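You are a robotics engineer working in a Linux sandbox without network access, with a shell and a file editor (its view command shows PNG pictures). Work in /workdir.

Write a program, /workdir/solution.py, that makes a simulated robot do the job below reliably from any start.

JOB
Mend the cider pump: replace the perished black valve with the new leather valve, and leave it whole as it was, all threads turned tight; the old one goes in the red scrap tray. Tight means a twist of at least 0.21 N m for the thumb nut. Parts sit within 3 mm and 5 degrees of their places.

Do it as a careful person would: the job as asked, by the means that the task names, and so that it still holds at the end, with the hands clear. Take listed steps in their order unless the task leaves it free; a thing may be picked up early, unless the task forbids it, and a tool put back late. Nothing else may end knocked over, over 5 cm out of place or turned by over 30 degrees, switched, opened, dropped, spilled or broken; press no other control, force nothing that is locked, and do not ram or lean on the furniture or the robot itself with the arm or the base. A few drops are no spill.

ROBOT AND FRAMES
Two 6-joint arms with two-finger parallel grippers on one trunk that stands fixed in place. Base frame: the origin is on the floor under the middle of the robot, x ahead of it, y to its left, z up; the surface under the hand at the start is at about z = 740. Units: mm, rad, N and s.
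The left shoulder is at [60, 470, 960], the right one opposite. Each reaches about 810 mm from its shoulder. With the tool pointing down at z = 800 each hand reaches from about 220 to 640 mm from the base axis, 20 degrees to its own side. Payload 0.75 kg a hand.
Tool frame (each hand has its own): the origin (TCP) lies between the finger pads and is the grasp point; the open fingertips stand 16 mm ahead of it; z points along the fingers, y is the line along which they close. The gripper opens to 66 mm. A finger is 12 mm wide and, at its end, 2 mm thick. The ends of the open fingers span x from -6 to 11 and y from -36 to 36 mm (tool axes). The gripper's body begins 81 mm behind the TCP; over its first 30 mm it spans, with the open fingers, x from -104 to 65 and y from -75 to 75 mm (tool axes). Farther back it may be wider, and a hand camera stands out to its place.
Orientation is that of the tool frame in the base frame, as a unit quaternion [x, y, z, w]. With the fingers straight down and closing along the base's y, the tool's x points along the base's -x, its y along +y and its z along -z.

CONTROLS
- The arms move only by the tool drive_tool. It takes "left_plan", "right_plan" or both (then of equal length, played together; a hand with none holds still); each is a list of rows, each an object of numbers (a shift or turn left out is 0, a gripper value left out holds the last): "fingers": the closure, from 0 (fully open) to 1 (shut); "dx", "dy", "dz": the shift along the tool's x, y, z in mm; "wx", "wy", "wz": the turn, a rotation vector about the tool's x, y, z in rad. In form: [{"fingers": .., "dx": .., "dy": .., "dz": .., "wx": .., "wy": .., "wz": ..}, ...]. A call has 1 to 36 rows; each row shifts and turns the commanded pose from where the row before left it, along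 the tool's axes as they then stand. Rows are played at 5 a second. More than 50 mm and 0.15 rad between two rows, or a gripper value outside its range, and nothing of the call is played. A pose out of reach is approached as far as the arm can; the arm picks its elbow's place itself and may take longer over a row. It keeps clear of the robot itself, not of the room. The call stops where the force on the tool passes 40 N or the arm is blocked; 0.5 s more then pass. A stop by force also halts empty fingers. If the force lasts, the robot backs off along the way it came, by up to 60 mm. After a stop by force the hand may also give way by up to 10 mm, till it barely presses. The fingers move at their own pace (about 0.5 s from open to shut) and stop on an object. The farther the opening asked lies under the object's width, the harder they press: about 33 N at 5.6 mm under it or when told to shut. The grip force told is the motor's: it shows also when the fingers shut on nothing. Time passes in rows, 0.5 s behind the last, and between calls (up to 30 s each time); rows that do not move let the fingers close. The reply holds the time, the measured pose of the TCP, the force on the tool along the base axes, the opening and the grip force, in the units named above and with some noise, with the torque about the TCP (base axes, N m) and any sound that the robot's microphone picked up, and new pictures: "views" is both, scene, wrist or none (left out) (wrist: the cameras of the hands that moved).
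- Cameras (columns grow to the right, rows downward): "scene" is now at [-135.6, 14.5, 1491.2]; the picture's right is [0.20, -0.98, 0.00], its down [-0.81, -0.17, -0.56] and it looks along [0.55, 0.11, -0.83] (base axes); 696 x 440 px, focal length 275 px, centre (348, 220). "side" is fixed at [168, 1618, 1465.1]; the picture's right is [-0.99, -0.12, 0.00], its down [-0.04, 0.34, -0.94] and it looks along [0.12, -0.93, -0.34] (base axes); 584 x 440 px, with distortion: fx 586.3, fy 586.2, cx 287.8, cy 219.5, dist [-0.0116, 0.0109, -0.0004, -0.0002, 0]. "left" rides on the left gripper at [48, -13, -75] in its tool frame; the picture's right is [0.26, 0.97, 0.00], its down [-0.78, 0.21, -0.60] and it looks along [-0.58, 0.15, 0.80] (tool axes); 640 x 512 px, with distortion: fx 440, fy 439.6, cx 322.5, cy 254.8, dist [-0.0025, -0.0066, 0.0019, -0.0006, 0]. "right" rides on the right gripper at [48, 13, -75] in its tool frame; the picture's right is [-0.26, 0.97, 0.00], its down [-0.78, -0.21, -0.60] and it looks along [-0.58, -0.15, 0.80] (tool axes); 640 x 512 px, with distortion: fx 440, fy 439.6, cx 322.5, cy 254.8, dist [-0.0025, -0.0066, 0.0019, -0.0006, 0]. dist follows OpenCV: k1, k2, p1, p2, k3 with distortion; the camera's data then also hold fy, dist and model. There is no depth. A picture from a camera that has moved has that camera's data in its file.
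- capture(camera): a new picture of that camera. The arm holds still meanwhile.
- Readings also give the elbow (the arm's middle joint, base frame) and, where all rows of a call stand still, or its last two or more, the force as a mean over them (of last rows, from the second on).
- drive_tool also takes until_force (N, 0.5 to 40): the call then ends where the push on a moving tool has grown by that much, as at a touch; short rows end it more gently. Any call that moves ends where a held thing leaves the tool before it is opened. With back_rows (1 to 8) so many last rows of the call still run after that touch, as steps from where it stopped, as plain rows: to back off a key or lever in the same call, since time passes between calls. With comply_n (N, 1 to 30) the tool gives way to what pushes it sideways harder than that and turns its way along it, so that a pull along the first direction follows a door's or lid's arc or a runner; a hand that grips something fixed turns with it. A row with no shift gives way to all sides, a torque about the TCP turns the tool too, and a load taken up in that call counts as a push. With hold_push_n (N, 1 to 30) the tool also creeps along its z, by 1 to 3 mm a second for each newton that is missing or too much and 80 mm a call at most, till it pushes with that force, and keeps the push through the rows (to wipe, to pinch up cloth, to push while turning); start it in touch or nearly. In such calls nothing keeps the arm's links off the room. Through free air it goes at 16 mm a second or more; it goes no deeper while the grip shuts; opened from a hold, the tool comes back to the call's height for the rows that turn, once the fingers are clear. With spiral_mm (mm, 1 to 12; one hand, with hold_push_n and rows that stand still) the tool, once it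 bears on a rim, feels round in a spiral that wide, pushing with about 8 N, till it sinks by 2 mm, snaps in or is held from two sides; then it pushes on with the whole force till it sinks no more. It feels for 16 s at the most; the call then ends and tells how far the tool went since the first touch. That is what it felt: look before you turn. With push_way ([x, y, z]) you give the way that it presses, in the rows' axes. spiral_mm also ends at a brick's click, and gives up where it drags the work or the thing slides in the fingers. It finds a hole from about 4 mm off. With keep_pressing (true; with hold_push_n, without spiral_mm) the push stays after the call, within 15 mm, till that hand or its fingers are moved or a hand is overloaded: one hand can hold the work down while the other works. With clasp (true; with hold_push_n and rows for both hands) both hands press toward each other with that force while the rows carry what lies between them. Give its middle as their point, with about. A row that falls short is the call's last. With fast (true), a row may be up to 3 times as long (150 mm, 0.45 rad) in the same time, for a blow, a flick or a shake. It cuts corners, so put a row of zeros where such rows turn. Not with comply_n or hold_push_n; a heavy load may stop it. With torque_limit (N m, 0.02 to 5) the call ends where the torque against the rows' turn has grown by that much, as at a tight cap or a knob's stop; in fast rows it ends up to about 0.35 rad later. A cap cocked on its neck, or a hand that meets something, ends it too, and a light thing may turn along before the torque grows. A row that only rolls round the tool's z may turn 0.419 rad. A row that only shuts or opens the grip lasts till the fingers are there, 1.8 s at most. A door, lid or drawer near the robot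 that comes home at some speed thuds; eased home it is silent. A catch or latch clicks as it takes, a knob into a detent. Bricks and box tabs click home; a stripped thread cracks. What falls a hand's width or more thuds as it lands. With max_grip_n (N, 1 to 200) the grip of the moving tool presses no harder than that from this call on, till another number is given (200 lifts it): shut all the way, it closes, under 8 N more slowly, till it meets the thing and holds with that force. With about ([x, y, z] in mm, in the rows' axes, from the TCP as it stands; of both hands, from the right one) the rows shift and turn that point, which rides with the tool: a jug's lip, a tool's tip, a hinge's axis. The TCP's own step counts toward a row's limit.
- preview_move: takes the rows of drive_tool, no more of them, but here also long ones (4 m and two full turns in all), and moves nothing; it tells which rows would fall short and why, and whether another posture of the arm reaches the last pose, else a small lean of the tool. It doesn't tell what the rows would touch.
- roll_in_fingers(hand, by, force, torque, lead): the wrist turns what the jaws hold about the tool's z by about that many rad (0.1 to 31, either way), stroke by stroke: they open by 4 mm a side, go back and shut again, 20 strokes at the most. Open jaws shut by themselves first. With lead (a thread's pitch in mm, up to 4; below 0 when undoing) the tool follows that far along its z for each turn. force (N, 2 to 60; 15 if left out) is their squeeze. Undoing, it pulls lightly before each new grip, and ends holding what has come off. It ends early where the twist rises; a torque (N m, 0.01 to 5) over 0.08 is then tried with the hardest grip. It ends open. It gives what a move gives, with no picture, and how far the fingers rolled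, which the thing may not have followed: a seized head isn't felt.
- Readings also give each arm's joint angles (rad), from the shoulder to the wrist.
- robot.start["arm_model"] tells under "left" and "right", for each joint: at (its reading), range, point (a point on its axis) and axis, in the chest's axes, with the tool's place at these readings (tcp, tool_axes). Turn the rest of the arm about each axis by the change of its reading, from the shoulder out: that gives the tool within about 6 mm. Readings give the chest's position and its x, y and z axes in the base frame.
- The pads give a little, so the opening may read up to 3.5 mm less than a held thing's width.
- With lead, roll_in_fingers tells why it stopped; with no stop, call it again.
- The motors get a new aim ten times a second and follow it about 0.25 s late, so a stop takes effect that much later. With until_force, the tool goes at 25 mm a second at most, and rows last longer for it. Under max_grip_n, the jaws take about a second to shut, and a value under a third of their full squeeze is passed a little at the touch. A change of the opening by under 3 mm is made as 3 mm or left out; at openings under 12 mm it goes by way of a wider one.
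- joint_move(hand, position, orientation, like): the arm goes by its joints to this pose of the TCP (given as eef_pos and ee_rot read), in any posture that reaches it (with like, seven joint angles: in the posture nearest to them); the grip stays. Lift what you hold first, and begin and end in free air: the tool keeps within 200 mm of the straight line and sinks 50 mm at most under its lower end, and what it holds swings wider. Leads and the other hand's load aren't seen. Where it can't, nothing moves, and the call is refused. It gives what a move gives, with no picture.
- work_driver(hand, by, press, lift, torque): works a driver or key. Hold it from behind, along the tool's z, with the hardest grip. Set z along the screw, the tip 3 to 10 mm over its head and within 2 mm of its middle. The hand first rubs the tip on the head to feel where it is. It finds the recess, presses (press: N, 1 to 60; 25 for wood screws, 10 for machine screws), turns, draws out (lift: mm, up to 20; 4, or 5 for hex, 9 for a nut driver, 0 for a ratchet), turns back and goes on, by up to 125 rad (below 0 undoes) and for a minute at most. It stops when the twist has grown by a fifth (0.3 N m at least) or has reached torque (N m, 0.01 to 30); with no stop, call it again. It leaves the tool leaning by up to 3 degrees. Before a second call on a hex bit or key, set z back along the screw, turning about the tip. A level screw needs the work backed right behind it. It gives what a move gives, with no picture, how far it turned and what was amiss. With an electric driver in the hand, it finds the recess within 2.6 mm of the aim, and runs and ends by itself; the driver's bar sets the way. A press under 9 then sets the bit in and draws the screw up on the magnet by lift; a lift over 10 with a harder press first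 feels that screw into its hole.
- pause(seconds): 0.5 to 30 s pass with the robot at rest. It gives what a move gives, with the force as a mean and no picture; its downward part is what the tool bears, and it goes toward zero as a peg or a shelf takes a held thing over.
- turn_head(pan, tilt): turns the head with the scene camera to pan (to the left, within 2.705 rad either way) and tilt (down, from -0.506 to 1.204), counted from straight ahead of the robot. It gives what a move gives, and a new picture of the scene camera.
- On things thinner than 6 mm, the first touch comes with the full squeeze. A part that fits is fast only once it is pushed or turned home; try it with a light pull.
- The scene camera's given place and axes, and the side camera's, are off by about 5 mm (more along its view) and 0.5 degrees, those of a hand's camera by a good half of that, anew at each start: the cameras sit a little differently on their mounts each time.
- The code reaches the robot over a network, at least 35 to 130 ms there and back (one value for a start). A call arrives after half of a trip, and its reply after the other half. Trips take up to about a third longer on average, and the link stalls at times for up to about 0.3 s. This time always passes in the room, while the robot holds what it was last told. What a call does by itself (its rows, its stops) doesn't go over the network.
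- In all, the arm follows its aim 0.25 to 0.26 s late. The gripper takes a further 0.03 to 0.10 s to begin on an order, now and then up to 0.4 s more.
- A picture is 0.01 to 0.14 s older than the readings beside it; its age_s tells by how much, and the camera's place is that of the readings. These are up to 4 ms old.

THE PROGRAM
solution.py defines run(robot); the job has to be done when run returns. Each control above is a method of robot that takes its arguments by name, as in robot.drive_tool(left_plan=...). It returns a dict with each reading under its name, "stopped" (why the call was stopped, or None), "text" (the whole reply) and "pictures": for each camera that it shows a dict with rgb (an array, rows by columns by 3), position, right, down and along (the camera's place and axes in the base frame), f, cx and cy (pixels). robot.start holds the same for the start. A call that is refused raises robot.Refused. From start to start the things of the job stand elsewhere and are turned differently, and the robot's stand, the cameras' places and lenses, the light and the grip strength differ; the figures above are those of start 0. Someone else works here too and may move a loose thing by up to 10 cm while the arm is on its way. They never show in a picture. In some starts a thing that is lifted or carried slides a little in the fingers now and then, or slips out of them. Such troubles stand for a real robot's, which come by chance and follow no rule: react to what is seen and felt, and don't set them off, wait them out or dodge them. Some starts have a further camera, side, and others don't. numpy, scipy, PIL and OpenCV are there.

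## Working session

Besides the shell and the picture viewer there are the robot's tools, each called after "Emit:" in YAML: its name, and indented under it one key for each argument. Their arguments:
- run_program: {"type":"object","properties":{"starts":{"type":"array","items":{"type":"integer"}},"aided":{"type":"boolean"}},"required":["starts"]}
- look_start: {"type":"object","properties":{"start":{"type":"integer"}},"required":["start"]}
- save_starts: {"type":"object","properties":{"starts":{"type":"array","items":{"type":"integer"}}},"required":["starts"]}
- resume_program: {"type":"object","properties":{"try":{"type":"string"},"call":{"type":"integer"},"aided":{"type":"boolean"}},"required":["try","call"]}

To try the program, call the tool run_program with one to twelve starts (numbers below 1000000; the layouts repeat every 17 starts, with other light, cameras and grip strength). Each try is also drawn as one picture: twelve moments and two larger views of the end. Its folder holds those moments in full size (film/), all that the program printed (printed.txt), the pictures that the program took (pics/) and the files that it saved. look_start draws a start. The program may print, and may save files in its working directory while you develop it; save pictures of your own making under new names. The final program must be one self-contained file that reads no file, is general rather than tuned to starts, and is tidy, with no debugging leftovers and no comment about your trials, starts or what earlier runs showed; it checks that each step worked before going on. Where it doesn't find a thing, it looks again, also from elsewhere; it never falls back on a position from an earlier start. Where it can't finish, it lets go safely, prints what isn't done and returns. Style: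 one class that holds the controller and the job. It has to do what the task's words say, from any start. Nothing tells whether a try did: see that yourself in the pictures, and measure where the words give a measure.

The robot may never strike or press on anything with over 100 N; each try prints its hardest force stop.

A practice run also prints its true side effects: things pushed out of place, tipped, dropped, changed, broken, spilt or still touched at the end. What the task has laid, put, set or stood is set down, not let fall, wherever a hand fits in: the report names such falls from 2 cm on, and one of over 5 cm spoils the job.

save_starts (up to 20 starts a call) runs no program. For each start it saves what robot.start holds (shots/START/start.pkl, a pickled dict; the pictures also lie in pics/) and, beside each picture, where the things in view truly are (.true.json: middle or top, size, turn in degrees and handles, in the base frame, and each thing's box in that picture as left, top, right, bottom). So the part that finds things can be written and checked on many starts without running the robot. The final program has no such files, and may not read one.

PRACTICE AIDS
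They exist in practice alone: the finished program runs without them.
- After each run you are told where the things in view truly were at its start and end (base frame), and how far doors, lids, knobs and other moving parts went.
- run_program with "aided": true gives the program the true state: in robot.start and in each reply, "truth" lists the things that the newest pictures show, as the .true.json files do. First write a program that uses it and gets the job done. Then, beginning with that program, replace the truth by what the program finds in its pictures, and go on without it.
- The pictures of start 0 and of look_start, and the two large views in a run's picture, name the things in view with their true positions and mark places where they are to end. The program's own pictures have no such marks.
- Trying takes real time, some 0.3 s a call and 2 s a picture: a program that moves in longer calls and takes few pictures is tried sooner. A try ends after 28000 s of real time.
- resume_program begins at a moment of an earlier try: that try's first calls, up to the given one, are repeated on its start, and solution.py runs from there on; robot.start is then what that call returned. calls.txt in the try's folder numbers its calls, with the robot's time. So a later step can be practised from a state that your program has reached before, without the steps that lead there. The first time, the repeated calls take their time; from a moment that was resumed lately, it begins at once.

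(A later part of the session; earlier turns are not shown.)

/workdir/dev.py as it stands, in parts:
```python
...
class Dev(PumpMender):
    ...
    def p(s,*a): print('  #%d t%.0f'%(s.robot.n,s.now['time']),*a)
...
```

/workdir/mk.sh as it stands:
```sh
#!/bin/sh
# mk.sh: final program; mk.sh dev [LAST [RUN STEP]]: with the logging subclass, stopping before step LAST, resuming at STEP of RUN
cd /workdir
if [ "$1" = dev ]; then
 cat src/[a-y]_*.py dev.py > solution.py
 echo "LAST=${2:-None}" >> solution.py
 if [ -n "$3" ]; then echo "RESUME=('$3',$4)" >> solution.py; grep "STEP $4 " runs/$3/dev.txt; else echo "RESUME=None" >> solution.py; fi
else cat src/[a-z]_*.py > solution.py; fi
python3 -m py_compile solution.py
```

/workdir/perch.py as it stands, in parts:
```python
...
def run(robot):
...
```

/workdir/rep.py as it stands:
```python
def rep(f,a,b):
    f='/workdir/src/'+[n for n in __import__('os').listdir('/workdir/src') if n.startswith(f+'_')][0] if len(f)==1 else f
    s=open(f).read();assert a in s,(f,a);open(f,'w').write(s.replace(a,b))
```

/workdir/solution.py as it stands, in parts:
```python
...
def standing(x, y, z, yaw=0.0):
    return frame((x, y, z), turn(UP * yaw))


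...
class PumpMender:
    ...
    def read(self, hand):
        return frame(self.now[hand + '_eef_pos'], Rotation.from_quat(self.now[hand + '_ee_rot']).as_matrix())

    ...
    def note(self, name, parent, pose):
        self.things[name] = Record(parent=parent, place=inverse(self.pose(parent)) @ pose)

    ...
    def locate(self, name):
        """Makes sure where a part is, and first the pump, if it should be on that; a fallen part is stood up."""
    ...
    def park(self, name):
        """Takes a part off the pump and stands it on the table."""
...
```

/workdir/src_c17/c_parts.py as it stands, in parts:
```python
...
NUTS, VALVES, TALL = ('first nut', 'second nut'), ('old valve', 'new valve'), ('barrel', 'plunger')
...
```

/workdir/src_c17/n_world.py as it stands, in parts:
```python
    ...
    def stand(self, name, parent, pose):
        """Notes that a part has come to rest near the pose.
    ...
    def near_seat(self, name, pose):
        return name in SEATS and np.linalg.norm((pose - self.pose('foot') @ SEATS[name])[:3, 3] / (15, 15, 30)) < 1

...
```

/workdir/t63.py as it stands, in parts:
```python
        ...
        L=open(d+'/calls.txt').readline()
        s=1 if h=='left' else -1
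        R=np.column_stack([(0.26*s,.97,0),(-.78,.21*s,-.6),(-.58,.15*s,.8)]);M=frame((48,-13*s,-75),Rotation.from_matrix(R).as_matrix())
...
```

Emit:
run_program:
  starts: [236,237,238,239,240,241,242,243,244,245,246,247]
  aided: false

```text
start 236: the program ran to its end; ended at 1485 s after 982 calls; force stops 0; side effects: none; picture: runs/052_start236/film.png
truly, at the start (base frame, mm): cider pump foot middle [422.0, 108.0, 822.0], turned -119.0 degrees; new leather valve middle [500.0, 440.0, 753.0], turned -90.0 degrees; copper barrel middle [422.0, 108.0, 836.0], turned -119.0 degrees; pump plunger middle [422.0, 108.0, 875.0], turned -119.0 degrees; pump head middle [406.0, 117.0, 899.0], turned -119.0 degrees; thumb nut middle [450.0, 159.0, 905.0], turned -119.0 degrees; thumb nut middle [394.0, 58.0, 905.0], turned -119.0 degrees; plunger grip middle [422.0, 108.0, 946.0], turned -119.0 degrees; red scrap tray top [591.0, -131.0, 744.0], turned -94.0 degrees
truly, at the end (base frame, mm): cider pump foot middle [417.0, 110.0, 822.0], turned -120.0 degrees; new leather valve middle [418.0, 110.0, 791.0], turned -163.0 degrees; copper barrel middle [417.0, 109.0, 836.0], turned -121.0 degrees; pump plunger middle [416.0, 109.0, 876.0], turned -119.0 degrees; pump head middle [402.0, 118.0, 899.0], turned -120.0 degrees; thumb nut middle [446.0, 160.0, 906.0], turned 14.0 degrees; thumb nut middle [388.0, 59.0, 905.0], turned 76.0 degrees; plunger grip middle [416.0, 109.0, 946.0], turned -120.0 degrees; perished black valve middle [594.0, -128.0, 753.0], turned 68.0 degrees; red scrap tray top [592.0, -131.0, 744.0], turned -94.0 degrees; white spares dish middle [500.0, 440.0, 746.0], turned -90.0 degrees
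truly, parts that move: brown carton left bottom flap turns from 90 (shut) to 0 (open) degrees: 0 at the start, 0 to 0 on the way, 0 at the end; brown carton front bottom flap turns from 90 (shut) to 0 (open) degrees: 0 at the start, 0 to 0 on the way, 0 at the end
Done: find the parts
Done: take off the first nut
Done: take off the second nut
Done: lift out the plunger with the head
Done: lift off the barrel
Done: take out the valve guard
Done: lay the old valve in the scrap tray
Done: seat the new valve
Done: put back the valve guard
Done: put back the barrel
Done: put back the plunger with the head
Done: start the second nut on its rod
Done: start the first nut on its rod
Done: run the first nut down
Done: tighten the second nut
Done: tighten the first nut
Done: check that the second nut is still tight
Done: check that the old valve lies in the tray

start 237: the program ran to its end; ended at 1490 s after 973 calls; force stops 0; side effects: none; picture: runs/052_start237/film.png
truly, at the start (base frame, mm): cider pump foot middle [309.0, 69.0, 822.0], turned -130.0 degrees; new leather valve middle [450.0, 390.0, 753.0], turned -90.0 degrees; copper barrel middle [309.0, 69.0, 836.0], turned -130.0 degrees; pump plunger middle [309.0, 69.0, 875.0], turned -130.0 degrees; pump head middle [295.0, 81.0, 899.0], turned -130.0 degrees; thumb nut middle [346.0, 113.0, 905.0], turned -130.0 degrees; thumb nut middle [272.0, 24.0, 905.0], turned -130.0 degrees; plunger grip middle [309.0, 69.0, 946.0], turned -130.0 degrees; red scrap tray top [512.0, -206.0, 744.0], turned -94.0 degrees; red scrap tray middle [512.0, -206.0, 752.0], turned -94.0 degrees
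truly, at the end (base frame, mm): cider pump foot middle [307.0, 71.0, 822.0], turned -130.0 degrees; new leather valve middle [307.0, 70.0, 791.0], turned -168.0 degrees; copper barrel middle [306.0, 70.0, 836.0], turned -134.0 degrees; pump plunger middle [307.0, 70.0, 876.0], turned -129.0 degrees; pump head middle [294.0, 82.0, 899.0], turned -130.0 degrees; thumb nut middle [344.0, 115.0, 905.0], turned -144.0 degrees; thumb nut middle [270.0, 26.0, 905.0], turned 152.0 degrees; plunger grip middle [307.0, 69.0, 946.0], turned -129.0 degrees; perished black valve middle [516.0, -207.0, 753.0], turned -179.0 degrees; red scrap tray top [512.0, -206.0, 744.0], turned -94.0 degrees; white spares dish middle [450.0, 390.0, 746.0], turned -90.0 degrees; red scrap tray middle [512.0, -206.0, 752.0], turned -94.0 degrees
Done: find the parts
Done: take off the first nut
Done: take off the second nut
Done: lift out the plunger with the head
Done: lift off the barrel
Done: take out the valve guard
Done: lay the old valve in the scrap tray
Done: seat the new valve
Done: put back the valve guard
Done: put back the barrel
Done: put back the plunger with the head
Done: start the second nut on its rod
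Done: start the first nut on its rod
Done: run the first nut down
Done: tighten the second nut
Done: tighten the first nut
Done: check that the second nut is still tight
Done: check that the old valve lies in the tray

start 238: the program ran to its end; ended at 1527 s after 1061 calls; force stops 0; side effects: none; picture: runs/052_start238/film.png
truly, at the start (base frame, mm): cider pump foot middle [391.0, 52.0, 822.0], turned -109.0 degrees; new leather valve middle [450.0, 390.0, 753.0], turned -90.0 degrees; copper barrel middle [391.0, 52.0, 836.0], turned -109.0 degrees; pump plunger middle [391.0, 52.0, 875.0], turned -109.0 degrees; pump head middle [374.0, 58.0, 899.0], turned -109.0 degrees; thumb nut middle [410.0, 107.0, 905.0], turned -109.0 degrees; thumb nut middle [372.0, -3.0, 905.0], turned -109.0 degrees; plunger grip middle [391.0, 52.0, 946.0], turned -109.0 degrees; red scrap tray top [457.0, -178.0, 744.0], turned -85.0 degrees; red scrap tray middle [457.0, -178.0, 752.0], turned -85.0 degrees; white spares dish middle [450.0, 390.0, 746.0], turned -90.0 degrees
truly, at the end (base frame, mm): cider pump foot middle [393.0, 51.0, 822.0], turned -108.0 degrees; new leather valve middle [394.0, 50.0, 791.0], turned -158.0 degrees; copper barrel middle [393.0, 50.0, 836.0], turned 24.0 degrees; pump plunger middle [394.0, 50.0, 876.0], turned -105.0 degrees; pump head middle [376.0, 55.0, 899.0], turned -108.0 degrees; thumb nut middle [410.0, 106.0, 905.0], turned -168.0 degrees; thumb nut middle [375.0, -5.0, 905.0], turned -43.0 degrees; plunger grip middle [394.0, 50.0, 946.0], turned -105.0 degrees; perished black valve middle [459.0, -176.0, 753.0], turned -133.0 degrees; red scrap tray top [457.0, -178.0, 744.0], turned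 -85.0 degrees; white spares dish middle [450.0, 390.0, 746.0], turned -90.0 degrees; red scrap tray middle [457.0, -178.0, 752.0], turned -85.0 degrees
Done: find the parts
Done: take off the first nut
Done: take off the second nut
Done: lift out the plunger with the head
Done: lift off the barrel
Done: take out the valve guard
Done: lay the old valve in the scrap tray
Done: seat the new valve
Done: put back the valve guard
Done: put back the barrel
Done: put back the plunger with the head
Done: start the second nut on its rod
Done: start the first nut on its rod
Done: run the first nut down
Done: tighten the second nut
Done: tighten the first nut
Done: check that the second nut is still tight
Done: check that the old valve lies in the tray

start 239: the program ran to its end; ended at 2406 s after 1687 calls; force stops 0; side effects: none; picture: runs/052_start239/film.png
truly, at the start (base frame, mm): cider pump foot middle [463.0, 55.0, 822.0], turned -62.0 degrees; new leather valve middle [503.0, 322.0, 753.0], turned -91.0 degrees; copper barrel middle [463.0, 55.0, 836.0], turned -62.0 degrees; pump plunger middle [463.0, 55.0, 875.0], turned -62.0 degrees; pump head middle [447.0, 46.0, 899.0], turned -62.0 degrees; thumb nut middle [435.0, 106.0, 905.0], turned -62.0 degrees; thumb nut middle [490.0, 4.0, 905.0], turned -62.0 degrees; plunger grip middle [463.0, 55.0, 946.0], turned -62.0 degrees; red scrap tray top [518.0, -225.0, 744.0], turned -88.0 degrees; red scrap tray middle [518.0, -225.0, 752.0], turned -88.0 degrees
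truly, at the end (base frame, mm): cider pump foot middle [461.0, 52.0, 822.0], turned -63.0 degrees; new leather valve middle [463.0, 52.0, 791.0], turned -132.0 degrees; copper barrel middle [462.0, 52.0, 836.0], turned -57.0 degrees; pump plunger middle [462.0, 51.0, 876.0], turned -61.0 degrees; pump head middle [446.0, 43.0, 899.0], turned -63.0 degrees; thumb nut middle [435.0, 103.0, 906.0], turned -23.0 degrees; thumb nut middle [488.0, 0.0, 904.0], turned 171.0 degrees; plunger grip middle [462.0, 51.0, 946.0], turned -61.0 degrees; white spares dish middle [503.0, 322.0, 746.0], turned -91.0 degrees; red scrap tray middle [518.0, -224.0, 752.0], turned -88.0 degrees
Done: find the parts
Done: take off the first nut
Done: take off the second nut
Done: lift out the plunger with the head
Done: lift off the barrel
Done: take out the valve guard
Done: lay the old valve in the scrap tray
Done: seat the new valve
Done: put back the valve guard
Done: put back the barrel
Done: put back the plunger with the head
Done: start the second nut on its rod
Done: start the first nut on its rod
Done: run the first nut down
Done: tighten the second nut
Done: tighten the first nut
Done: check that the second nut is still tight
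Done: check that the old valve lies in the tray

start 240: the program ran to its end; ended at 1547 s after 1020 calls; force stops 0; side effects: none; picture: runs/052_start240/film.png
truly, at the start (base frame, mm): cider pump foot middle [397.0, 36.0, 822.0], turned -105.0 degrees; new leather valve middle [455.0, 404.0, 753.0], turned -91.0 degrees; copper barrel middle [397.0, 36.0, 836.0], turned -105.0 degrees; pump plunger middle [397.0, 36.0, 875.0], turned -105.0 degrees; pump head middle [379.0, 41.0, 899.0], turned -105.0 degrees; thumb nut middle [412.0, 92.0, 905.0], turned -105.0 degrees; thumb nut middle [382.0, -20.0, 905.0], turned -105.0 degrees; plunger grip middle [397.0, 36.0, 946.0], turned -105.0 degrees; red scrap tray top [482.0, -178.0, 744.0], turned -89.0 degrees; red scrap tray middle [482.0, -178.0, 752.0], turned -89.0 degrees
truly, at the end (base frame, mm): cider pump foot middle [400.0, 34.0, 822.0], turned -103.0 degrees; copper barrel middle [401.0, 33.0, 836.0], turned -101.0 degrees; pump plunger middle [401.0, 33.0, 876.0], turned -104.0 degrees; pump head middle [382.0, 37.0, 899.0], turned -103.0 degrees; thumb nut middle [413.0, 90.0, 905.0], turned -162.0 degrees; thumb nut middle [386.0, -23.0, 905.0], turned -35.0 degrees; plunger grip middle [401.0, 33.0, 946.0], turned -104.0 degrees; perished black valve middle [486.0, -176.0, 753.0], turned -142.0 degrees; red scrap tray top [482.0, -178.0, 744.0], turned -89.0 degrees; white spares dish middle [455.0, 404.0, 746.0], turned -91.0 degrees; red scrap tray middle [482.0, -178.0, 752.0], turned -89.0 degrees
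Done: find the parts
Done: take off the first nut
Done: take off the second nut
Done: lift out the plunger with the head
Done: lift off the barrel
Done: take out the valve guard
Done: lay the old valve in the scrap tray
Done: seat the new valve
Done: put back the valve guard
Done: put back the barrel
Done: put back the plunger with the head
Done: start the second nut on its rod
Done: start the first nut on its rod
Done: run the first nut down
Done: tighten the second nut
Done: tighten the first nut
Done: check that the second nut is still tight
Done: check that the old valve lies in the tray

start 241: the program ran to its end; ended at 501 s after 323 calls; force stops 0; side effects: none; picture: runs/052_start241/film.png
truly, at the start (base frame, mm): cider pump foot middle [403.0, -72.0, 822.0], turned -61.0 degrees; new leather valve middle [453.0, 282.0, 753.0], turned -88.0 degrees; copper barrel middle [403.0, -72.0, 836.0], turned -61.0 degrees; pump plunger middle [403.0, -73.0, 875.0], turned -61.0 degrees; pump head middle [387.0, -81.0, 899.0], turned -60.0 degrees; thumb nut middle [374.0, -22.0, 905.0], turned -60.0 degrees; thumb nut middle [432.0, -123.0, 905.0], turned -61.0 degrees; plunger grip middle [403.0, -73.0, 946.0], turned -61.0 degrees; red scrap tray top [457.0, -309.0, 744.0], turned -90.0 degrees
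truly, at the end (base frame, mm): cider pump foot middle [403.0, -73.0, 822.0], turned -61.0 degrees; new leather valve middle [453.0, 282.0, 753.0], turned -88.0 degrees; copper barrel middle [404.0, -73.0, 836.0], turned -59.0 degrees; pump plunger middle [290.0, -441.0, 802.0], turned -143.0 degrees; pump head middle [278.0, -427.0, 779.0], turned -143.0 degrees; thumb nut middle [290.0, -201.0, 749.0], turned 174.0 degrees; thumb nut middle [451.0, -440.0, 749.0], turned 120.0 degrees; plunger grip middle [290.0, -441.0, 873.0], turned -142.0 degrees; red scrap tray top [457.0, -309.0, 744.0], turned -90.0 degrees; red scrap tray middle [457.0, -309.0, 752.0], turned -90.0 degrees; white spares dish middle [453.0, 282.0, 746.0], turned -88.0 degrees
Done: find the parts
Done: take off the first nut
Done: take off the second nut
Done: lift out the plunger with the head
Done: lift off the barrel
Stopped, as I cannot get at the guard. Not done: take out the valve guard; lay the old valve in the scrap tray; seat the new valve; put back the valve guard; put back the barrel; put back the plunger with the head; start the second nut on its rod; start the first nut on its rod; run the first nut down; tighten the second nut; tighten the first nut; check that the second nut is still tight; check that the old valve lies in the tray

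start 242: the program ran to its end; ended at 1477 s after 1023 calls; force stops 0; side effects: none; picture: runs/052_start242/film.png
truly, at the start (base frame, mm): cider pump foot middle [394.0, 75.0, 822.0], turned -79.0 degrees; new leather valve middle [500.0, 340.0, 753.0], turned -90.0 degrees; copper barrel middle [394.0, 75.0, 836.0], turned -79.0 degrees; pump head middle [376.0, 71.0, 899.0], turned -79.0 degrees; thumb nut middle [382.0, 132.0, 905.0], turned -79.0 degrees; thumb nut middle [405.0, 18.0, 905.0], turned -79.0 degrees; plunger grip middle [394.0, 75.0, 946.0], turned -79.0 degrees; red scrap tray top [558.0, -254.0, 744.0], turned -86.0 degrees; white spares dish middle [500.0, 340.0, 746.0], turned -90.0 degrees
truly, at the end (base frame, mm): cider pump foot middle [392.0, 74.0, 822.0], turned -78.0 degrees; new leather valve middle [392.0, 75.0, 791.0], turned -144.0 degrees; copper barrel middle [392.0, 73.0, 836.0], turned -84.0 degrees; pump plunger middle [393.0, 72.0, 875.0], turned -90.0 degrees; pump head middle [374.0, 69.0, 899.0], turned -78.0 degrees; thumb nut middle [380.0, 131.0, 905.0], turned 158.0 degrees; thumb nut middle [404.0, 17.0, 905.0], turned -65.0 degrees; plunger grip middle [393.0, 72.0, 946.0], turned -90.0 degrees; perished black valve middle [558.0, -252.0, 753.0], turned -138.0 degrees; red scrap tray top [558.0, -254.0, 744.0], turned -86.0 degrees; white spares dish middle [500.0, 340.0, 746.0], turned -90.0 degrees; red scrap tray middle [558.0, -254.0, 752.0], turned -86.0 degrees
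Done: find the parts
Done: take off the first nut
Done: take off the second nut
Done: lift out the plunger with the head
Done: lift off the barrel
Done: take out the valve guard
Done: lay the old valve in the scrap tray
Done: seat the new valve
Done: put back the valve guard
Done: put back the barrel
Done: put back the plunger with the head
Done: start the second nut on its rod
Done: start the first nut on its rod
Done: run the first nut down
Done: tighten the second nut
Done: tighten the first nut
Done: check that the second nut is still tight
Done: check that the old valve lies in the tray

start 243: the program ran to its end; ended at 1563 s after 1038 calls; force stops 0; side effects: none; picture: runs/052_start243/film.png
truly, at the start (base frame, mm): cider pump foot middle [375.0, 69.0, 822.0], turned -59.0 degrees; new leather valve middle [405.0, 363.0, 753.0], turned -94.0 degrees; copper barrel middle [375.0, 69.0, 836.0], turned -59.0 degrees; pump plunger middle [375.0, 69.0, 875.0], turned -59.0 degrees; pump head middle [359.0, 60.0, 899.0], turned -59.0 degrees; thumb nut middle [345.0, 119.0, 905.0], turned -59.0 degrees; thumb nut middle [405.0, 19.0, 905.0], turned -59.0 degrees; plunger grip middle [375.0, 69.0, 946.0], turned -59.0 degrees; red scrap tray top [439.0, -249.0, 744.0], turned -77.0 degrees; red scrap tray middle [439.0, -249.0, 752.0], turned -77.0 degrees; white spares dish middle [405.0, 363.0, 746.0], turned -94.0 degrees
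truly, at the end (base frame, mm): cider pump foot middle [375.0, 68.0, 822.0], turned -59.0 degrees; new leather valve middle [374.0, 68.0, 791.0], turned -148.0 degrees; copper barrel middle [375.0, 68.0, 836.0], turned 165.0 degrees; pump plunger middle [376.0, 68.0, 875.0], turned -61.0 degrees; pump head middle [360.0, 58.0, 899.0], turned -59.0 degrees; thumb nut middle [345.0, 118.0, 905.0], turned 133.0 degrees; thumb nut middle [405.0, 19.0, 905.0], turned 17.0 degrees; plunger grip middle [376.0, 68.0, 946.0], turned -61.0 degrees; perished black valve middle [447.0, -248.0, 753.0], turned -135.0 degrees; red scrap tray top [440.0, -249.0, 744.0], turned -77.0 degrees; white spares dish middle [404.0, 363.0, 746.0], turned -95.0 degrees; red scrap tray middle [440.0, -249.0, 752.0], turned -77.0 degrees
Done: find the parts
Done: take off the first nut
Done: take off the second nut
Done: lift out the plunger with the head
Done: lift off the barrel
Done: take out the valve guard
Done: lay the old valve in the scrap tray
Done: seat the new valve
Done: put back the valve guard
Done: put back the barrel
Done: put back the plunger with the head
Done: start the second nut on its rod
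Done: start the first nut on its rod
Done: run the first nut down
Done: tighten the second nut
Done: tighten the first nut
Done: check that the second nut is still tight
Done: check that the old valve lies in the tray

start 244: the program ran to its end; ended at 1727 s after 1195 calls; force stops 0; side effects: none; picture: runs/052_start244/film.png
truly, at the start (base frame, mm): cider pump foot middle [405.0, 74.0, 822.0], turned -64.0 degrees; new leather valve middle [454.0, 334.0, 753.0], turned -85.0 degrees; copper barrel middle [405.0, 74.0, 836.0], turned -64.0 degrees; pump plunger middle [405.0, 74.0, 875.0], turned -64.0 degrees; pump head middle [389.0, 66.0, 899.0], turned -64.0 degrees; thumb nut middle [380.0, 126.0, 905.0], turned -64.0 degrees; thumb nut middle [430.0, 21.0, 905.0], turned -64.0 degrees; plunger grip middle [405.0, 74.0, 946.0], turned -64.0 degrees; red scrap tray top [502.0, -308.0, 744.0], turned -109.0 degrees; white spares dish middle [454.0, 334.0, 746.0], turned -85.0 degrees
truly, at the end (base frame, mm): cider pump foot middle [405.0, 75.0, 822.0], turned -64.0 degrees; new leather valve middle [405.0, 76.0, 791.0], turned -117.0 degrees; copper barrel middle [406.0, 74.0, 836.0], turned -63.0 degrees; pump plunger middle [407.0, 74.0, 876.0], turned -62.0 degrees; pump head middle [389.0, 66.0, 899.0], turned -64.0 degrees; thumb nut middle [379.0, 127.0, 905.0], turned 52.0 degrees; thumb nut middle [431.0, 23.0, 905.0], turned 75.0 degrees; plunger grip middle [407.0, 74.0, 946.0], turned -62.0 degrees; perished black valve middle [502.0, -308.0, 753.0], turned -145.0 degrees; red scrap tray top [502.0, -308.0, 744.0], turned -109.0 degrees; white spares dish middle [454.0, 334.0, 746.0], turned -85.0 degrees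; red scrap tray middle [502.0, -308.0, 752.0], turned -109.0 degrees
Done: find the parts
Done: take off the first nut
Done: take off the second nut
Done: lift out the plunger with the head
Done: lift off the barrel
Done: take out the valve guard
Done: lay the old valve in the scrap tray
Done: seat the new valve
Done: put back the valve guard
Done: put back the barrel
Done: put back the plunger with the head
Done: start the second nut on its rod
Done: start the first nut on its rod
Done: run the first nut down
Done: tighten the second nut
Done: tighten the first nut
Done: check that the second nut is still tight
Done: check that the old valve lies in the tray

start 245: the program ran to its end; ended at 1432 s after 990 calls; force stops 0; side effects: none; picture: runs/052_start245/film.png
truly, at the start (base frame, mm): cider pump foot middle [376.0, 72.0, 822.0], turned -129.0 degrees; new leather valve middle [500.0, 440.0, 753.0], turned -90.0 degrees; copper barrel middle [376.0, 72.0, 836.0], turned -129.0 degrees; pump plunger middle [376.0, 72.0, 875.0], turned -129.0 degrees; pump head middle [362.0, 83.0, 899.0], turned -129.0 degrees; thumb nut middle [412.0, 117.0, 905.0], turned -129.0 degrees; thumb nut middle [340.0, 27.0, 905.0], turned -129.0 degrees; plunger grip middle [376.0, 72.0, 946.0], turned -129.0 degrees; red scrap tray top [558.0, -157.0, 744.0], turned -91.0 degrees; red scrap tray middle [558.0, -157.0, 752.0], turned -91.0 degrees
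truly, at the end (base frame, mm): cider pump foot middle [375.0, 73.0, 822.0], turned -128.0 degrees; new leather valve middle [374.0, 73.0, 791.0], turned -173.0 degrees; copper barrel middle [375.0, 73.0, 836.0], turned -130.0 degrees; pump plunger middle [374.0, 72.0, 875.0], turned -127.0 degrees; pump head middle [360.0, 84.0, 899.0], turned -128.0 degrees; thumb nut middle [410.0, 119.0, 905.0], turned -60.0 degrees; thumb nut middle [339.0, 28.0, 905.0], turned -52.0 degrees; plunger grip middle [374.0, 72.0, 946.0], turned -127.0 degrees; perished black valve middle [560.0, -158.0, 753.0], turned -168.0 degrees; red scrap tray top [559.0, -157.0, 744.0], turned -91.0 degrees; white spares dish middle [500.0, 440.0, 746.0], turned -90.0 degrees
Done: find the parts
Done: take off the first nut
Done: take off the second nut
Done: lift out the plunger with the head
Done: lift off the barrel
Done: take out the valve guard
Done: lay the old valve in the scrap tray
Done: seat the new valve
Done: put back the valve guard
Done: put back the barrel
Done: put back the plunger with the head
Done: start the second nut on its rod
Done: start the first nut on its rod
Done: run the first nut down
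Done: tighten the second nut
Done: tighten the first nut
Done: check that the second nut is still tight
Done: check that the old valve lies in the tray

start 246: the program ran to its end; ended at 1612 s after 1147 calls; force stops 0; side effects: none; picture: runs/052_start246/film.png
truly, at the start (base frame, mm): cider pump foot middle [413.0, 61.0, 822.0], turned -77.0 degrees; new leather valve middle [501.0, 333.0, 753.0], turned -93.0 degrees; copper barrel middle [413.0, 61.0, 836.0], turned -77.0 degrees; pump plunger middle [413.0, 61.0, 875.0], turned -77.0 degrees; pump head middle [395.0, 57.0, 899.0], turned -77.0 degrees; thumb nut middle [399.0, 117.0, 905.0], turned -77.0 degrees; thumb nut middle [426.0, 4.0, 905.0], turned -77.0 degrees; plunger grip middle [413.0, 61.0, 946.0], turned -77.0 degrees; red scrap tray top [588.0, -258.0, 744.0], turned -75.0 degrees
truly, at the end (base frame, mm): cider pump foot middle [413.0, 61.0, 822.0], turned -77.0 degrees; new leather valve middle [413.0, 61.0, 791.0], turned -138.0 degrees; copper barrel middle [414.0, 61.0, 836.0], turned 149.0 degrees; pump plunger middle [414.0, 60.0, 876.0], turned -73.0 degrees; pump head middle [396.0, 57.0, 899.0], turned -77.0 degrees; thumb nut middle [400.0, 118.0, 906.0], turned -108.0 degrees; thumb nut middle [426.0, 5.0, 905.0], turned 23.0 degrees; plunger grip middle [414.0, 60.0, 946.0], turned -73.0 degrees; perished black valve middle [591.0, -258.0, 753.0], turned -127.0 degrees; red scrap tray top [588.0, -258.0, 744.0], turned -75.0 degrees; white spares dish middle [501.0, 333.0, 746.0], turned -93.0 degrees; red scrap tray middle [588.0, -258.0, 752.0], turned -75.0 degrees
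Done: find the parts
Done: take off the first nut
Done: take off the second nut
Done: lift out the plunger with the head
Done: lift off the barrel
Done: take out the valve guard
Done: lay the old valve in the scrap tray
Done: seat the new valve
Done: put back the valve guard
Done: put back the barrel
Done: put back the plunger with the head
Done: start the second nut on its rod
Done: start the first nut on its rod
Done: run the first nut down
Done: tighten the second nut
Done: tighten the first nut
Done: check that the second nut is still tight
Done: check that the old valve lies in the tray

start 247: the program ran to its end; ended at 1503 s after 997 calls; force stops 0; side effects: none; picture: runs/052_start247/film.png
truly, at the start (base frame, mm): cider pump foot middle [377.0, 117.0, 822.0], turned -83.0 degrees; new leather valve middle [450.0, 490.0, 753.0], turned -90.0 degrees; copper barrel middle [377.0, 117.0, 836.0], turned -83.0 degrees; pump plunger middle [377.0, 117.0, 875.0], turned -83.0 degrees; pump head middle [359.0, 115.0, 899.0], turned -83.0 degrees; thumb nut middle [371.0, 174.0, 905.0], turned -83.0 degrees; thumb nut middle [384.0, 59.0, 905.0], turned -83.0 degrees; plunger grip middle [377.0, 117.0, 946.0], turned -83.0 degrees; red scrap tray top [514.0, -104.0, 744.0], turned -76.0 degrees; red scrap tray middle [514.0, -104.0, 752.0], turned -76.0 degrees
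truly, at the end (base frame, mm): cider pump foot middle [373.0, 115.0, 822.0], turned -85.0 degrees; new leather valve middle [374.0, 114.0, 791.0], turned -25.0 degrees; copper barrel middle [373.0, 114.0, 836.0], turned -88.0 degrees; pump plunger middle [374.0, 114.0, 875.0], turned -84.0 degrees; pump head middle [355.0, 113.0, 899.0], turned -85.0 degrees; thumb nut middle [367.0, 173.0, 905.0], turned 177.0 degrees; thumb nut middle [378.0, 58.0, 905.0], turned 151.0 degrees; plunger grip middle [374.0, 114.0, 946.0], turned -85.0 degrees; perished black valve middle [522.0, -105.0, 753.0], turned -123.0 degrees; red scrap tray top [517.0, -106.0, 744.0], turned -75.0 degrees; white spares dish middle [450.0, 490.0, 746.0], turned -90.0 degrees
Done: find the parts
Done: take off the first nut
Done: take off the second nut
Done: lift out the plunger with the head
Done: lift off the barrel
Done: take out the valve guard
Done: lay the old valve in the scrap tray
Done: seat the new valve
Done: put back the valve guard
Done: put back the barrel
Done: put back the plunger with the head
Done: start the second nut on its rod
Done: start the first nut on its rod
Done: run the first nut down
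Done: tighten the second nut
Done: tighten the first nut
Done: check that the second nut is still tight
Done: check that the old valve lies in the tray
```

```bash
cd /workdir; ls runs/052_start241/pics | tail -22 | tr '\n' ' '; echo; ls runs/052_start241/film; tail -70 runs/052_start241/calls.txt | tr '\n' ';'
```

```text
297_right.json 297_right.png 316_right.json 316_right.png 320_right.json 320_right.png 330_right.json 330_right.png 333_right.json 333_right.png 337_right.json 337_right.png 339_right.json 339_right.png 354_right.json 354_right.png 360_right.json 360_right.png 362_right.json 362_right.png 364_right.json 364_right.png 
00_0s.png
01_33s.png
02_60s.png
03_84s.png
04_107s.png
05_135s.png
06_171s.png
07_212s.png
08_264s.png
09_330s.png
10_412s.png
11_501s.png
254 410.0 s drive_tool;255 410.1 s capture;256 411.8 s drive_tool;257 411.9 s capture;258 414.1 s drive_tool;259 415.1 s drive_tool;260 416.1 s drive_tool;261 417.2 s drive_tool;262 418.0 s drive_tool;263 419.5 s drive_tool;264 420.5 s drive_tool;265 421.4 s drive_tool;266 422.4 s drive_tool;267 423.4 s drive_tool;268 424.4 s drive_tool;269 425.3 s drive_tool;270 426.3 s drive_tool;271 427.3 s drive_tool;272 428.4 s drive_tool;273 429.3 s drive_tool;274 430.3 s drive_tool;275 431.3 s drive_tool;276 431.3 s capture;277 437.4 s drive_tool;278 439.2 s drive_tool;279 439.3 s capture;280 441.2 s drive_tool;281 442.2 s drive_tool;282 443.2 s drive_tool;283 444.1 s drive_tool;284 445.1 s drive_tool;285 446.2 s drive_tool;286 446.9 s drive_tool;287 447.9 s drive_tool;288 449.5 s drive_tool;289 449.6 s capture;290 450.8 s drive_tool;291 455.5 s drive_tool;292 455.5 s capture;293 459.5 s drive_tool;294 463.1 s drive_tool;295 463.2 s capture;296 465.0 s drive_tool;297 465.1 s capture;298 467.1 s drive_tool;299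 468.0 s drive_tool;300 469.0 s drive_tool;301 470.0 s drive_tool;302 471.0 s drive_tool;303 471.9 s drive_tool;304 472.7 s drive_tool;305 474.2 s drive_tool;306 475.2 s drive_tool;307 476.1 s drive_tool;308 477.1 s drive_tool;309 478.2 s drive_tool;310 479.2 s drive_tool;311 480.2 s drive_tool;312 480.3 s capture;313 483.8 s drive_tool;314 485.4 s drive_tool;315 486.6 s drive_tool;316 489.5 s drive_tool;317 489.6 s capture;318 491.7 s drive_tool;319 491.8 s capture;320 495.3 s drive_tool;321 495.4 s capture;322 498.7 s drive_tool;323 501.0 s drive_tool;
```

View /workdir/runs/052_start241/film.png

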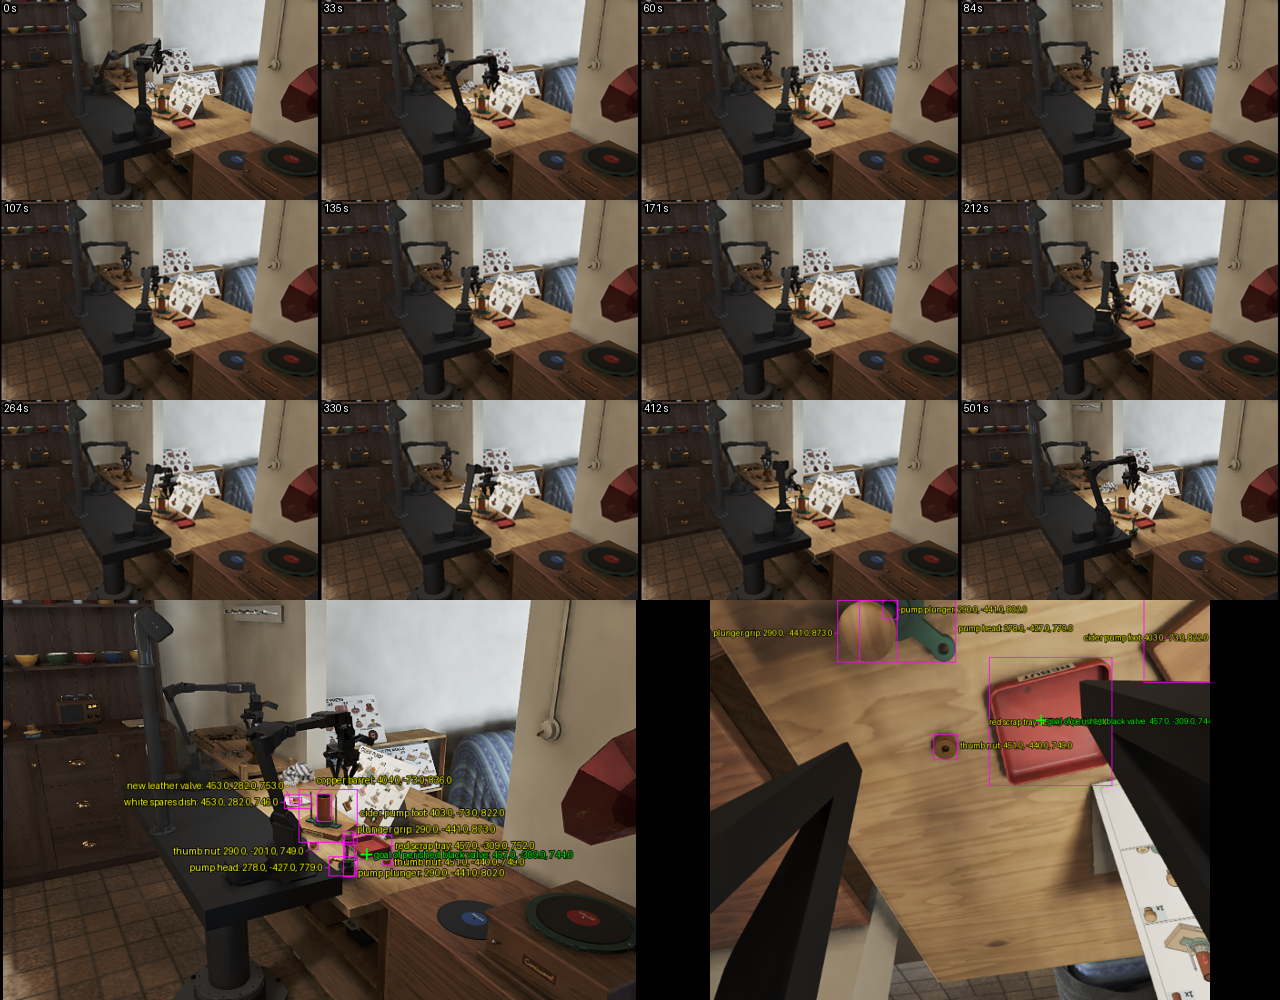

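View /workdir/runs/052_start239/film.png

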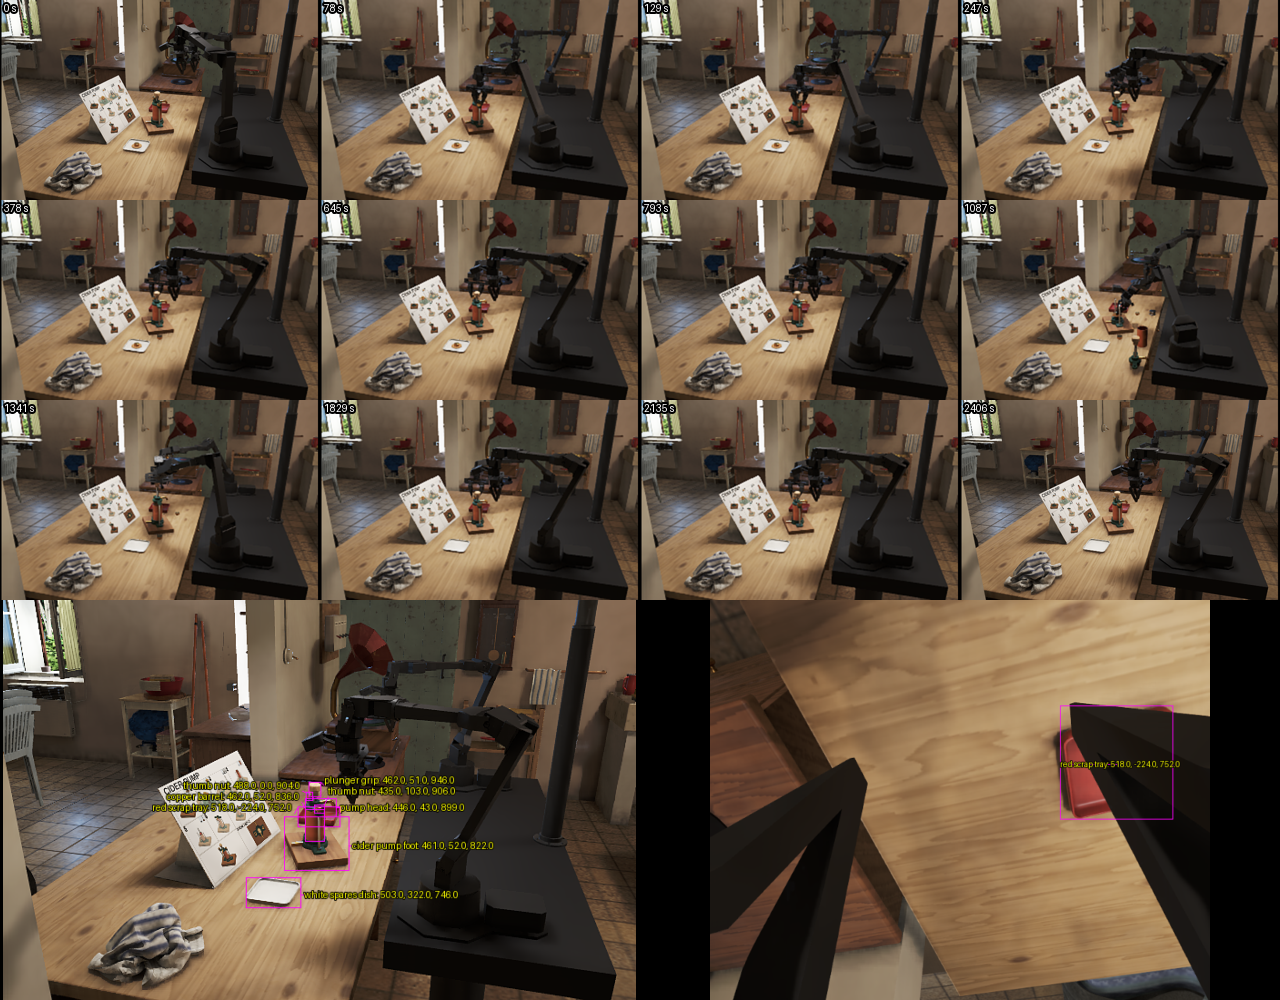

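View /workdir/runs/052_start240/film.png

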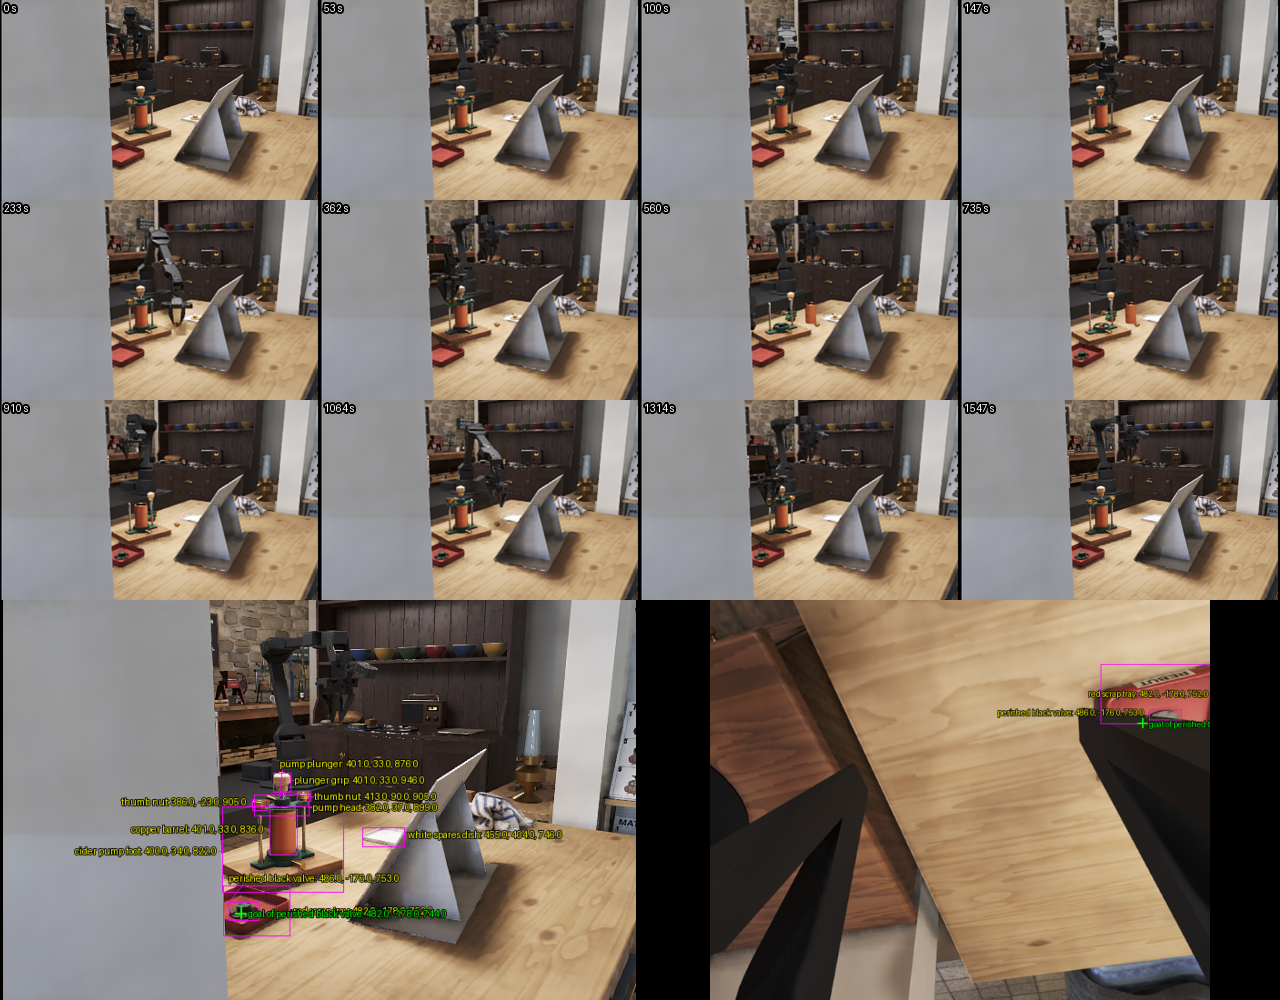

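```bash
cd /workdir && ls runs/052_start239/pics/*.png | tail -3; ls runs/052_start240/pics/*.png | wc -l; grep -c capture runs/052_start240/calls.txt; python3 - <<'E'
import cv2,glob,os,numpy as np
def key(f): return int(os.path.basename(f).split('_')[0])
def L(r): return sorted([f for f in glob.glob(f'runs/{r}/pics/*.png')],key=key)
a=L('052_start241')[-8:]+L('052_start239')[-2:]
b=[f for f in L('052_start240') if key(f)>0]
t=[float(l.split()[1]) for l in open('runs/052_start240/calls.txt') if 'capture' in l]
print(len(b),len(t))
c=[f for f,x in zip(b,t) if 690<x<760];print(c)
a+=[c[len(c)//3],c[2*len(c)//3]]
ims=[]
for f in a:
    i=cv2.resize(cv2.imread(f),(400,320));cv2.putText(i,f[14:17]+' '+os.path.basename(f),(5,20),0,.6,(0,255,255),2);ims.append(i)
cv2.imwrite('v/m1.png',np.vstack([np.hstack(ims[k:k+4]) for k in (0,4,8)]))
E
```

```text
runs/052_start239/pics/956_right.png
runs/052_start239/pics/986_right.png
runs/052_start239/pics/988_right.png
142
138
138 138
['runs/052_start240/pics/486_right.png', 'runs/052_start240/pics/490_right.png', 'runs/052_start240/pics/494_left.png', 'runs/052_start240/pics/496_left.png', 'runs/052_start240/pics/500_right.png', 'runs/052_start240/pics/504_right.png', 'runs/052_start240/pics/507_right.png', 'runs/052_start240/pics/510_left.png', 'runs/052_start240/pics/512_left.png', 'runs/052_start240/pics/516_right.png', 'runs/052_start240/pics/518_right.png']
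```

View /workdir/v/m1.png

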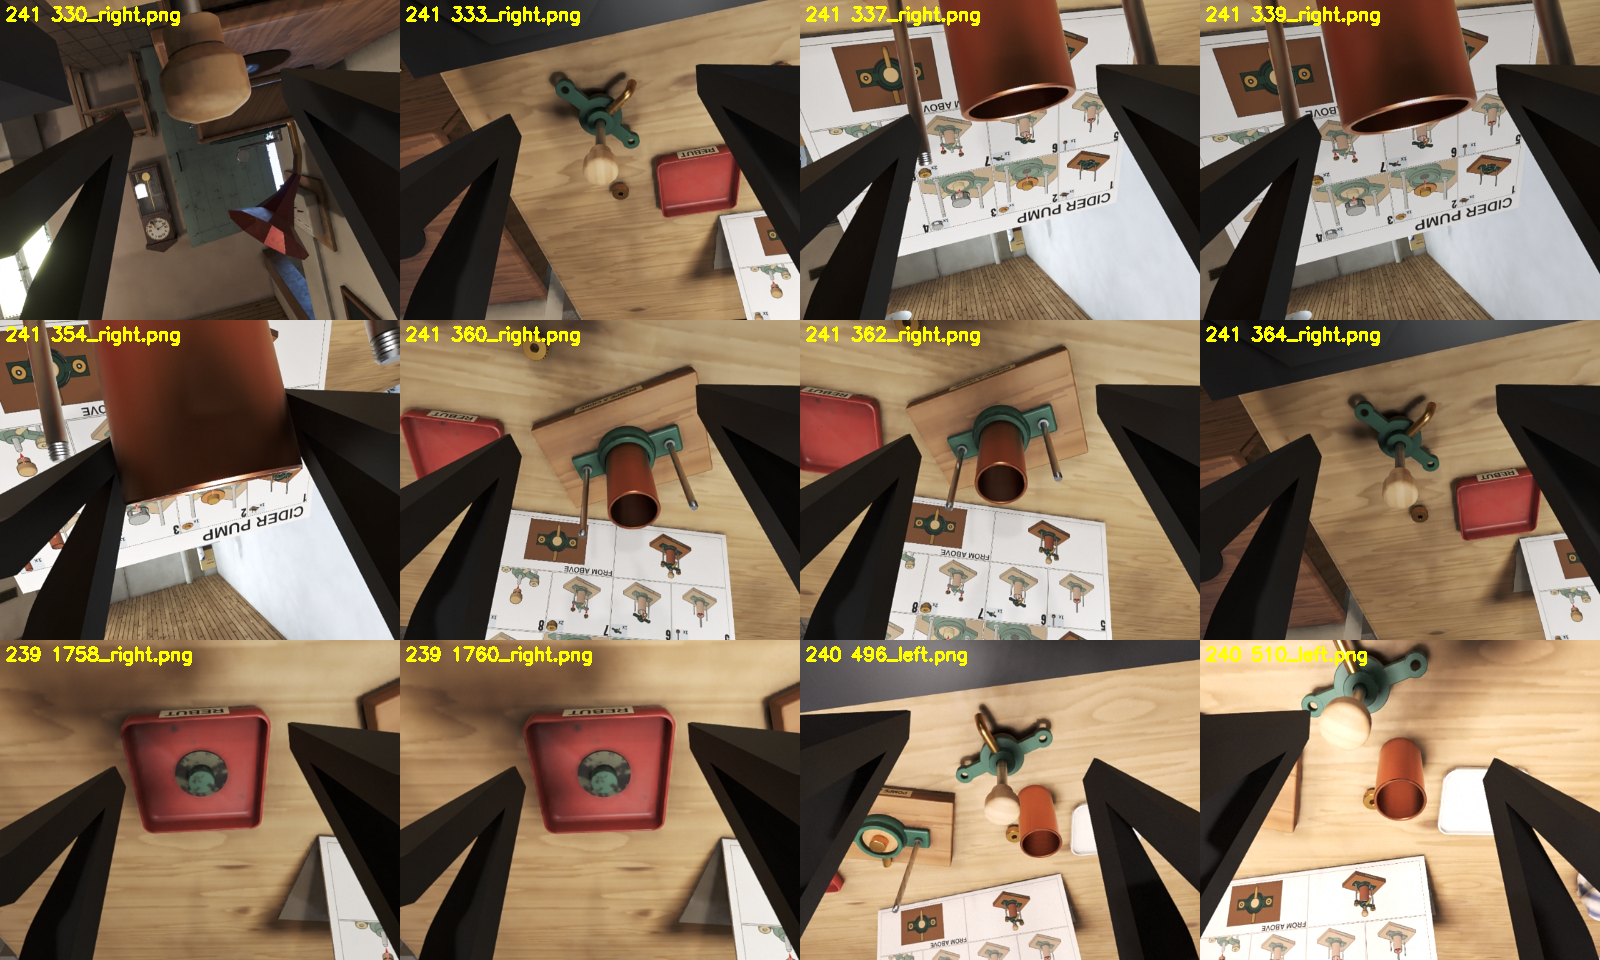

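```bash
cd /workdir && cat perch.py && python3 - <<'E'
from rep import rep
rep('n','''                if name not in NUTS or parent != 'foot':
                    self.stand(name, parent, seen.pose)
''','''                if name in TALL and self.near_seat(name, seen.pose):
                    self.stand(name, 'foot', seen.pose)
                elif name not in NUTS or parent != 'foot':
                    self.stand(name, parent, seen.pose)
''')
E
diff -r src src_c17
```

```text
# ---- practice only: go on from the moment after the nut had slipped
class Perch(Dev):
    def __init__(s,robot):
        S=pickle.load(open('/workdir/shots/226/start.pkl','rb'))
        class R: start=S
        s.log=[];s.calls=[];s.marks={};s.first=0;s.nrec=22
        PumpMender.__init__(s,R)
        s.robot=Counted(robot);s.now=robot.start
        for h in SIDES:
            m=s.motors[h];m.aim=s.joints(h);m.pivot=s.read(h)[:3,3];m.fixed_at=m.aim;m.resting=h=='right'
        s.belief[-3:]=(375,69,np.radians(-59));s.note('foot','table',standing(375,69,740,np.radians(-59)))
        s.note('new valve','table',standing(405,363,744));s.note('dish','table',standing(405,363,740));s.note('tray','table',standing(439,-249,740,.2))
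        s.things['first nut'].place=frame((-58,0,162.35));s.handled.add('first nut');s.go=0
    def after(s,n):
        if not s.go: s.go=1;raise LookupError(n)
        return s.unscrew(n)
    def steps(s): return [('perch',s.after,'first nut')]
def run(robot):
    import io,contextlib
    d=Perch(robot);buf=io.StringIO()
    try:
        with contextlib.redirect_stdout(buf):
            try: d.mend()
            except Exception: print(traceback.format_exc())
    finally:
        t=buf.getvalue();open('dev.txt','w').write(t);pickle.dump(dict(log=d.log,marks=d.marks,calls=d.calls,arms=d.arms),open('log.pkl','wb'))
        print('\n'.join(l[:150] for l in t.split('\n') if 'went' not in l)[:5000])
diff -r src/n_world.py src_c17/n_world.py
154,156c154
<                 if name in TALL and self.near_seat(name, seen.pose):
<                     self.stand(name, 'foot', seen.pose)
<                 elif name not in NUTS or parent != 'foot':
---
>                 if name not in NUTS or parent != 'foot':
```

Emit:
save_starts:
  starts: [241]

```text
shots/241: start.pkl, pics/000_scene.true.json, pics/000_right.true.json, pics/000_left.true.json, pics/000_side.true.json
```

```bash
cd /workdir && python3 - <<'E'
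s=open('perch.py').read()
a=s.index("        s.belief[-3:]");b=s.index('def run(robot)')
s=s[:a].replace('226','241').replace("h=='right'","h=='left'")+'''        s.belief[-3:]=(403,-73,np.radians(-61));s.note('foot','table',standing(403,-73,740,np.radians(-61)))
        s.note('new valve','table',standing(453,282,744));s.note('dish','table',standing(453,282,740));s.note('tray','table',standing(457,-309,740,0))
        s.note('first nut','table',standing(290,-201,740));s.note('second nut','table',standing(451,-440,740))
        s.stand('plunger','table',standing(290,-441,740,np.radians(-143)));s.handled|={'barrel','plunger',*NUTS};s.go=0
    def after(s,n):
        if not s.go:
            s.go=1;s.locate('foot');s.note(n,'table',standing(385,-88,766));raise LookupError(n)
        s.p('PARENT',s.things[n].parent,s.things[n].place[:3,3])
        return s.park(n)
    def steps(s): return [('barrel',s.after,'barrel'),('guard',s.park,'guard')]
'''+s[b:]
open('back.py','w').write(s)
E
sh mk.sh dev && cat back.py >> solution.py && python3 -m py_compile solution.py
```

```text
(no output)
```

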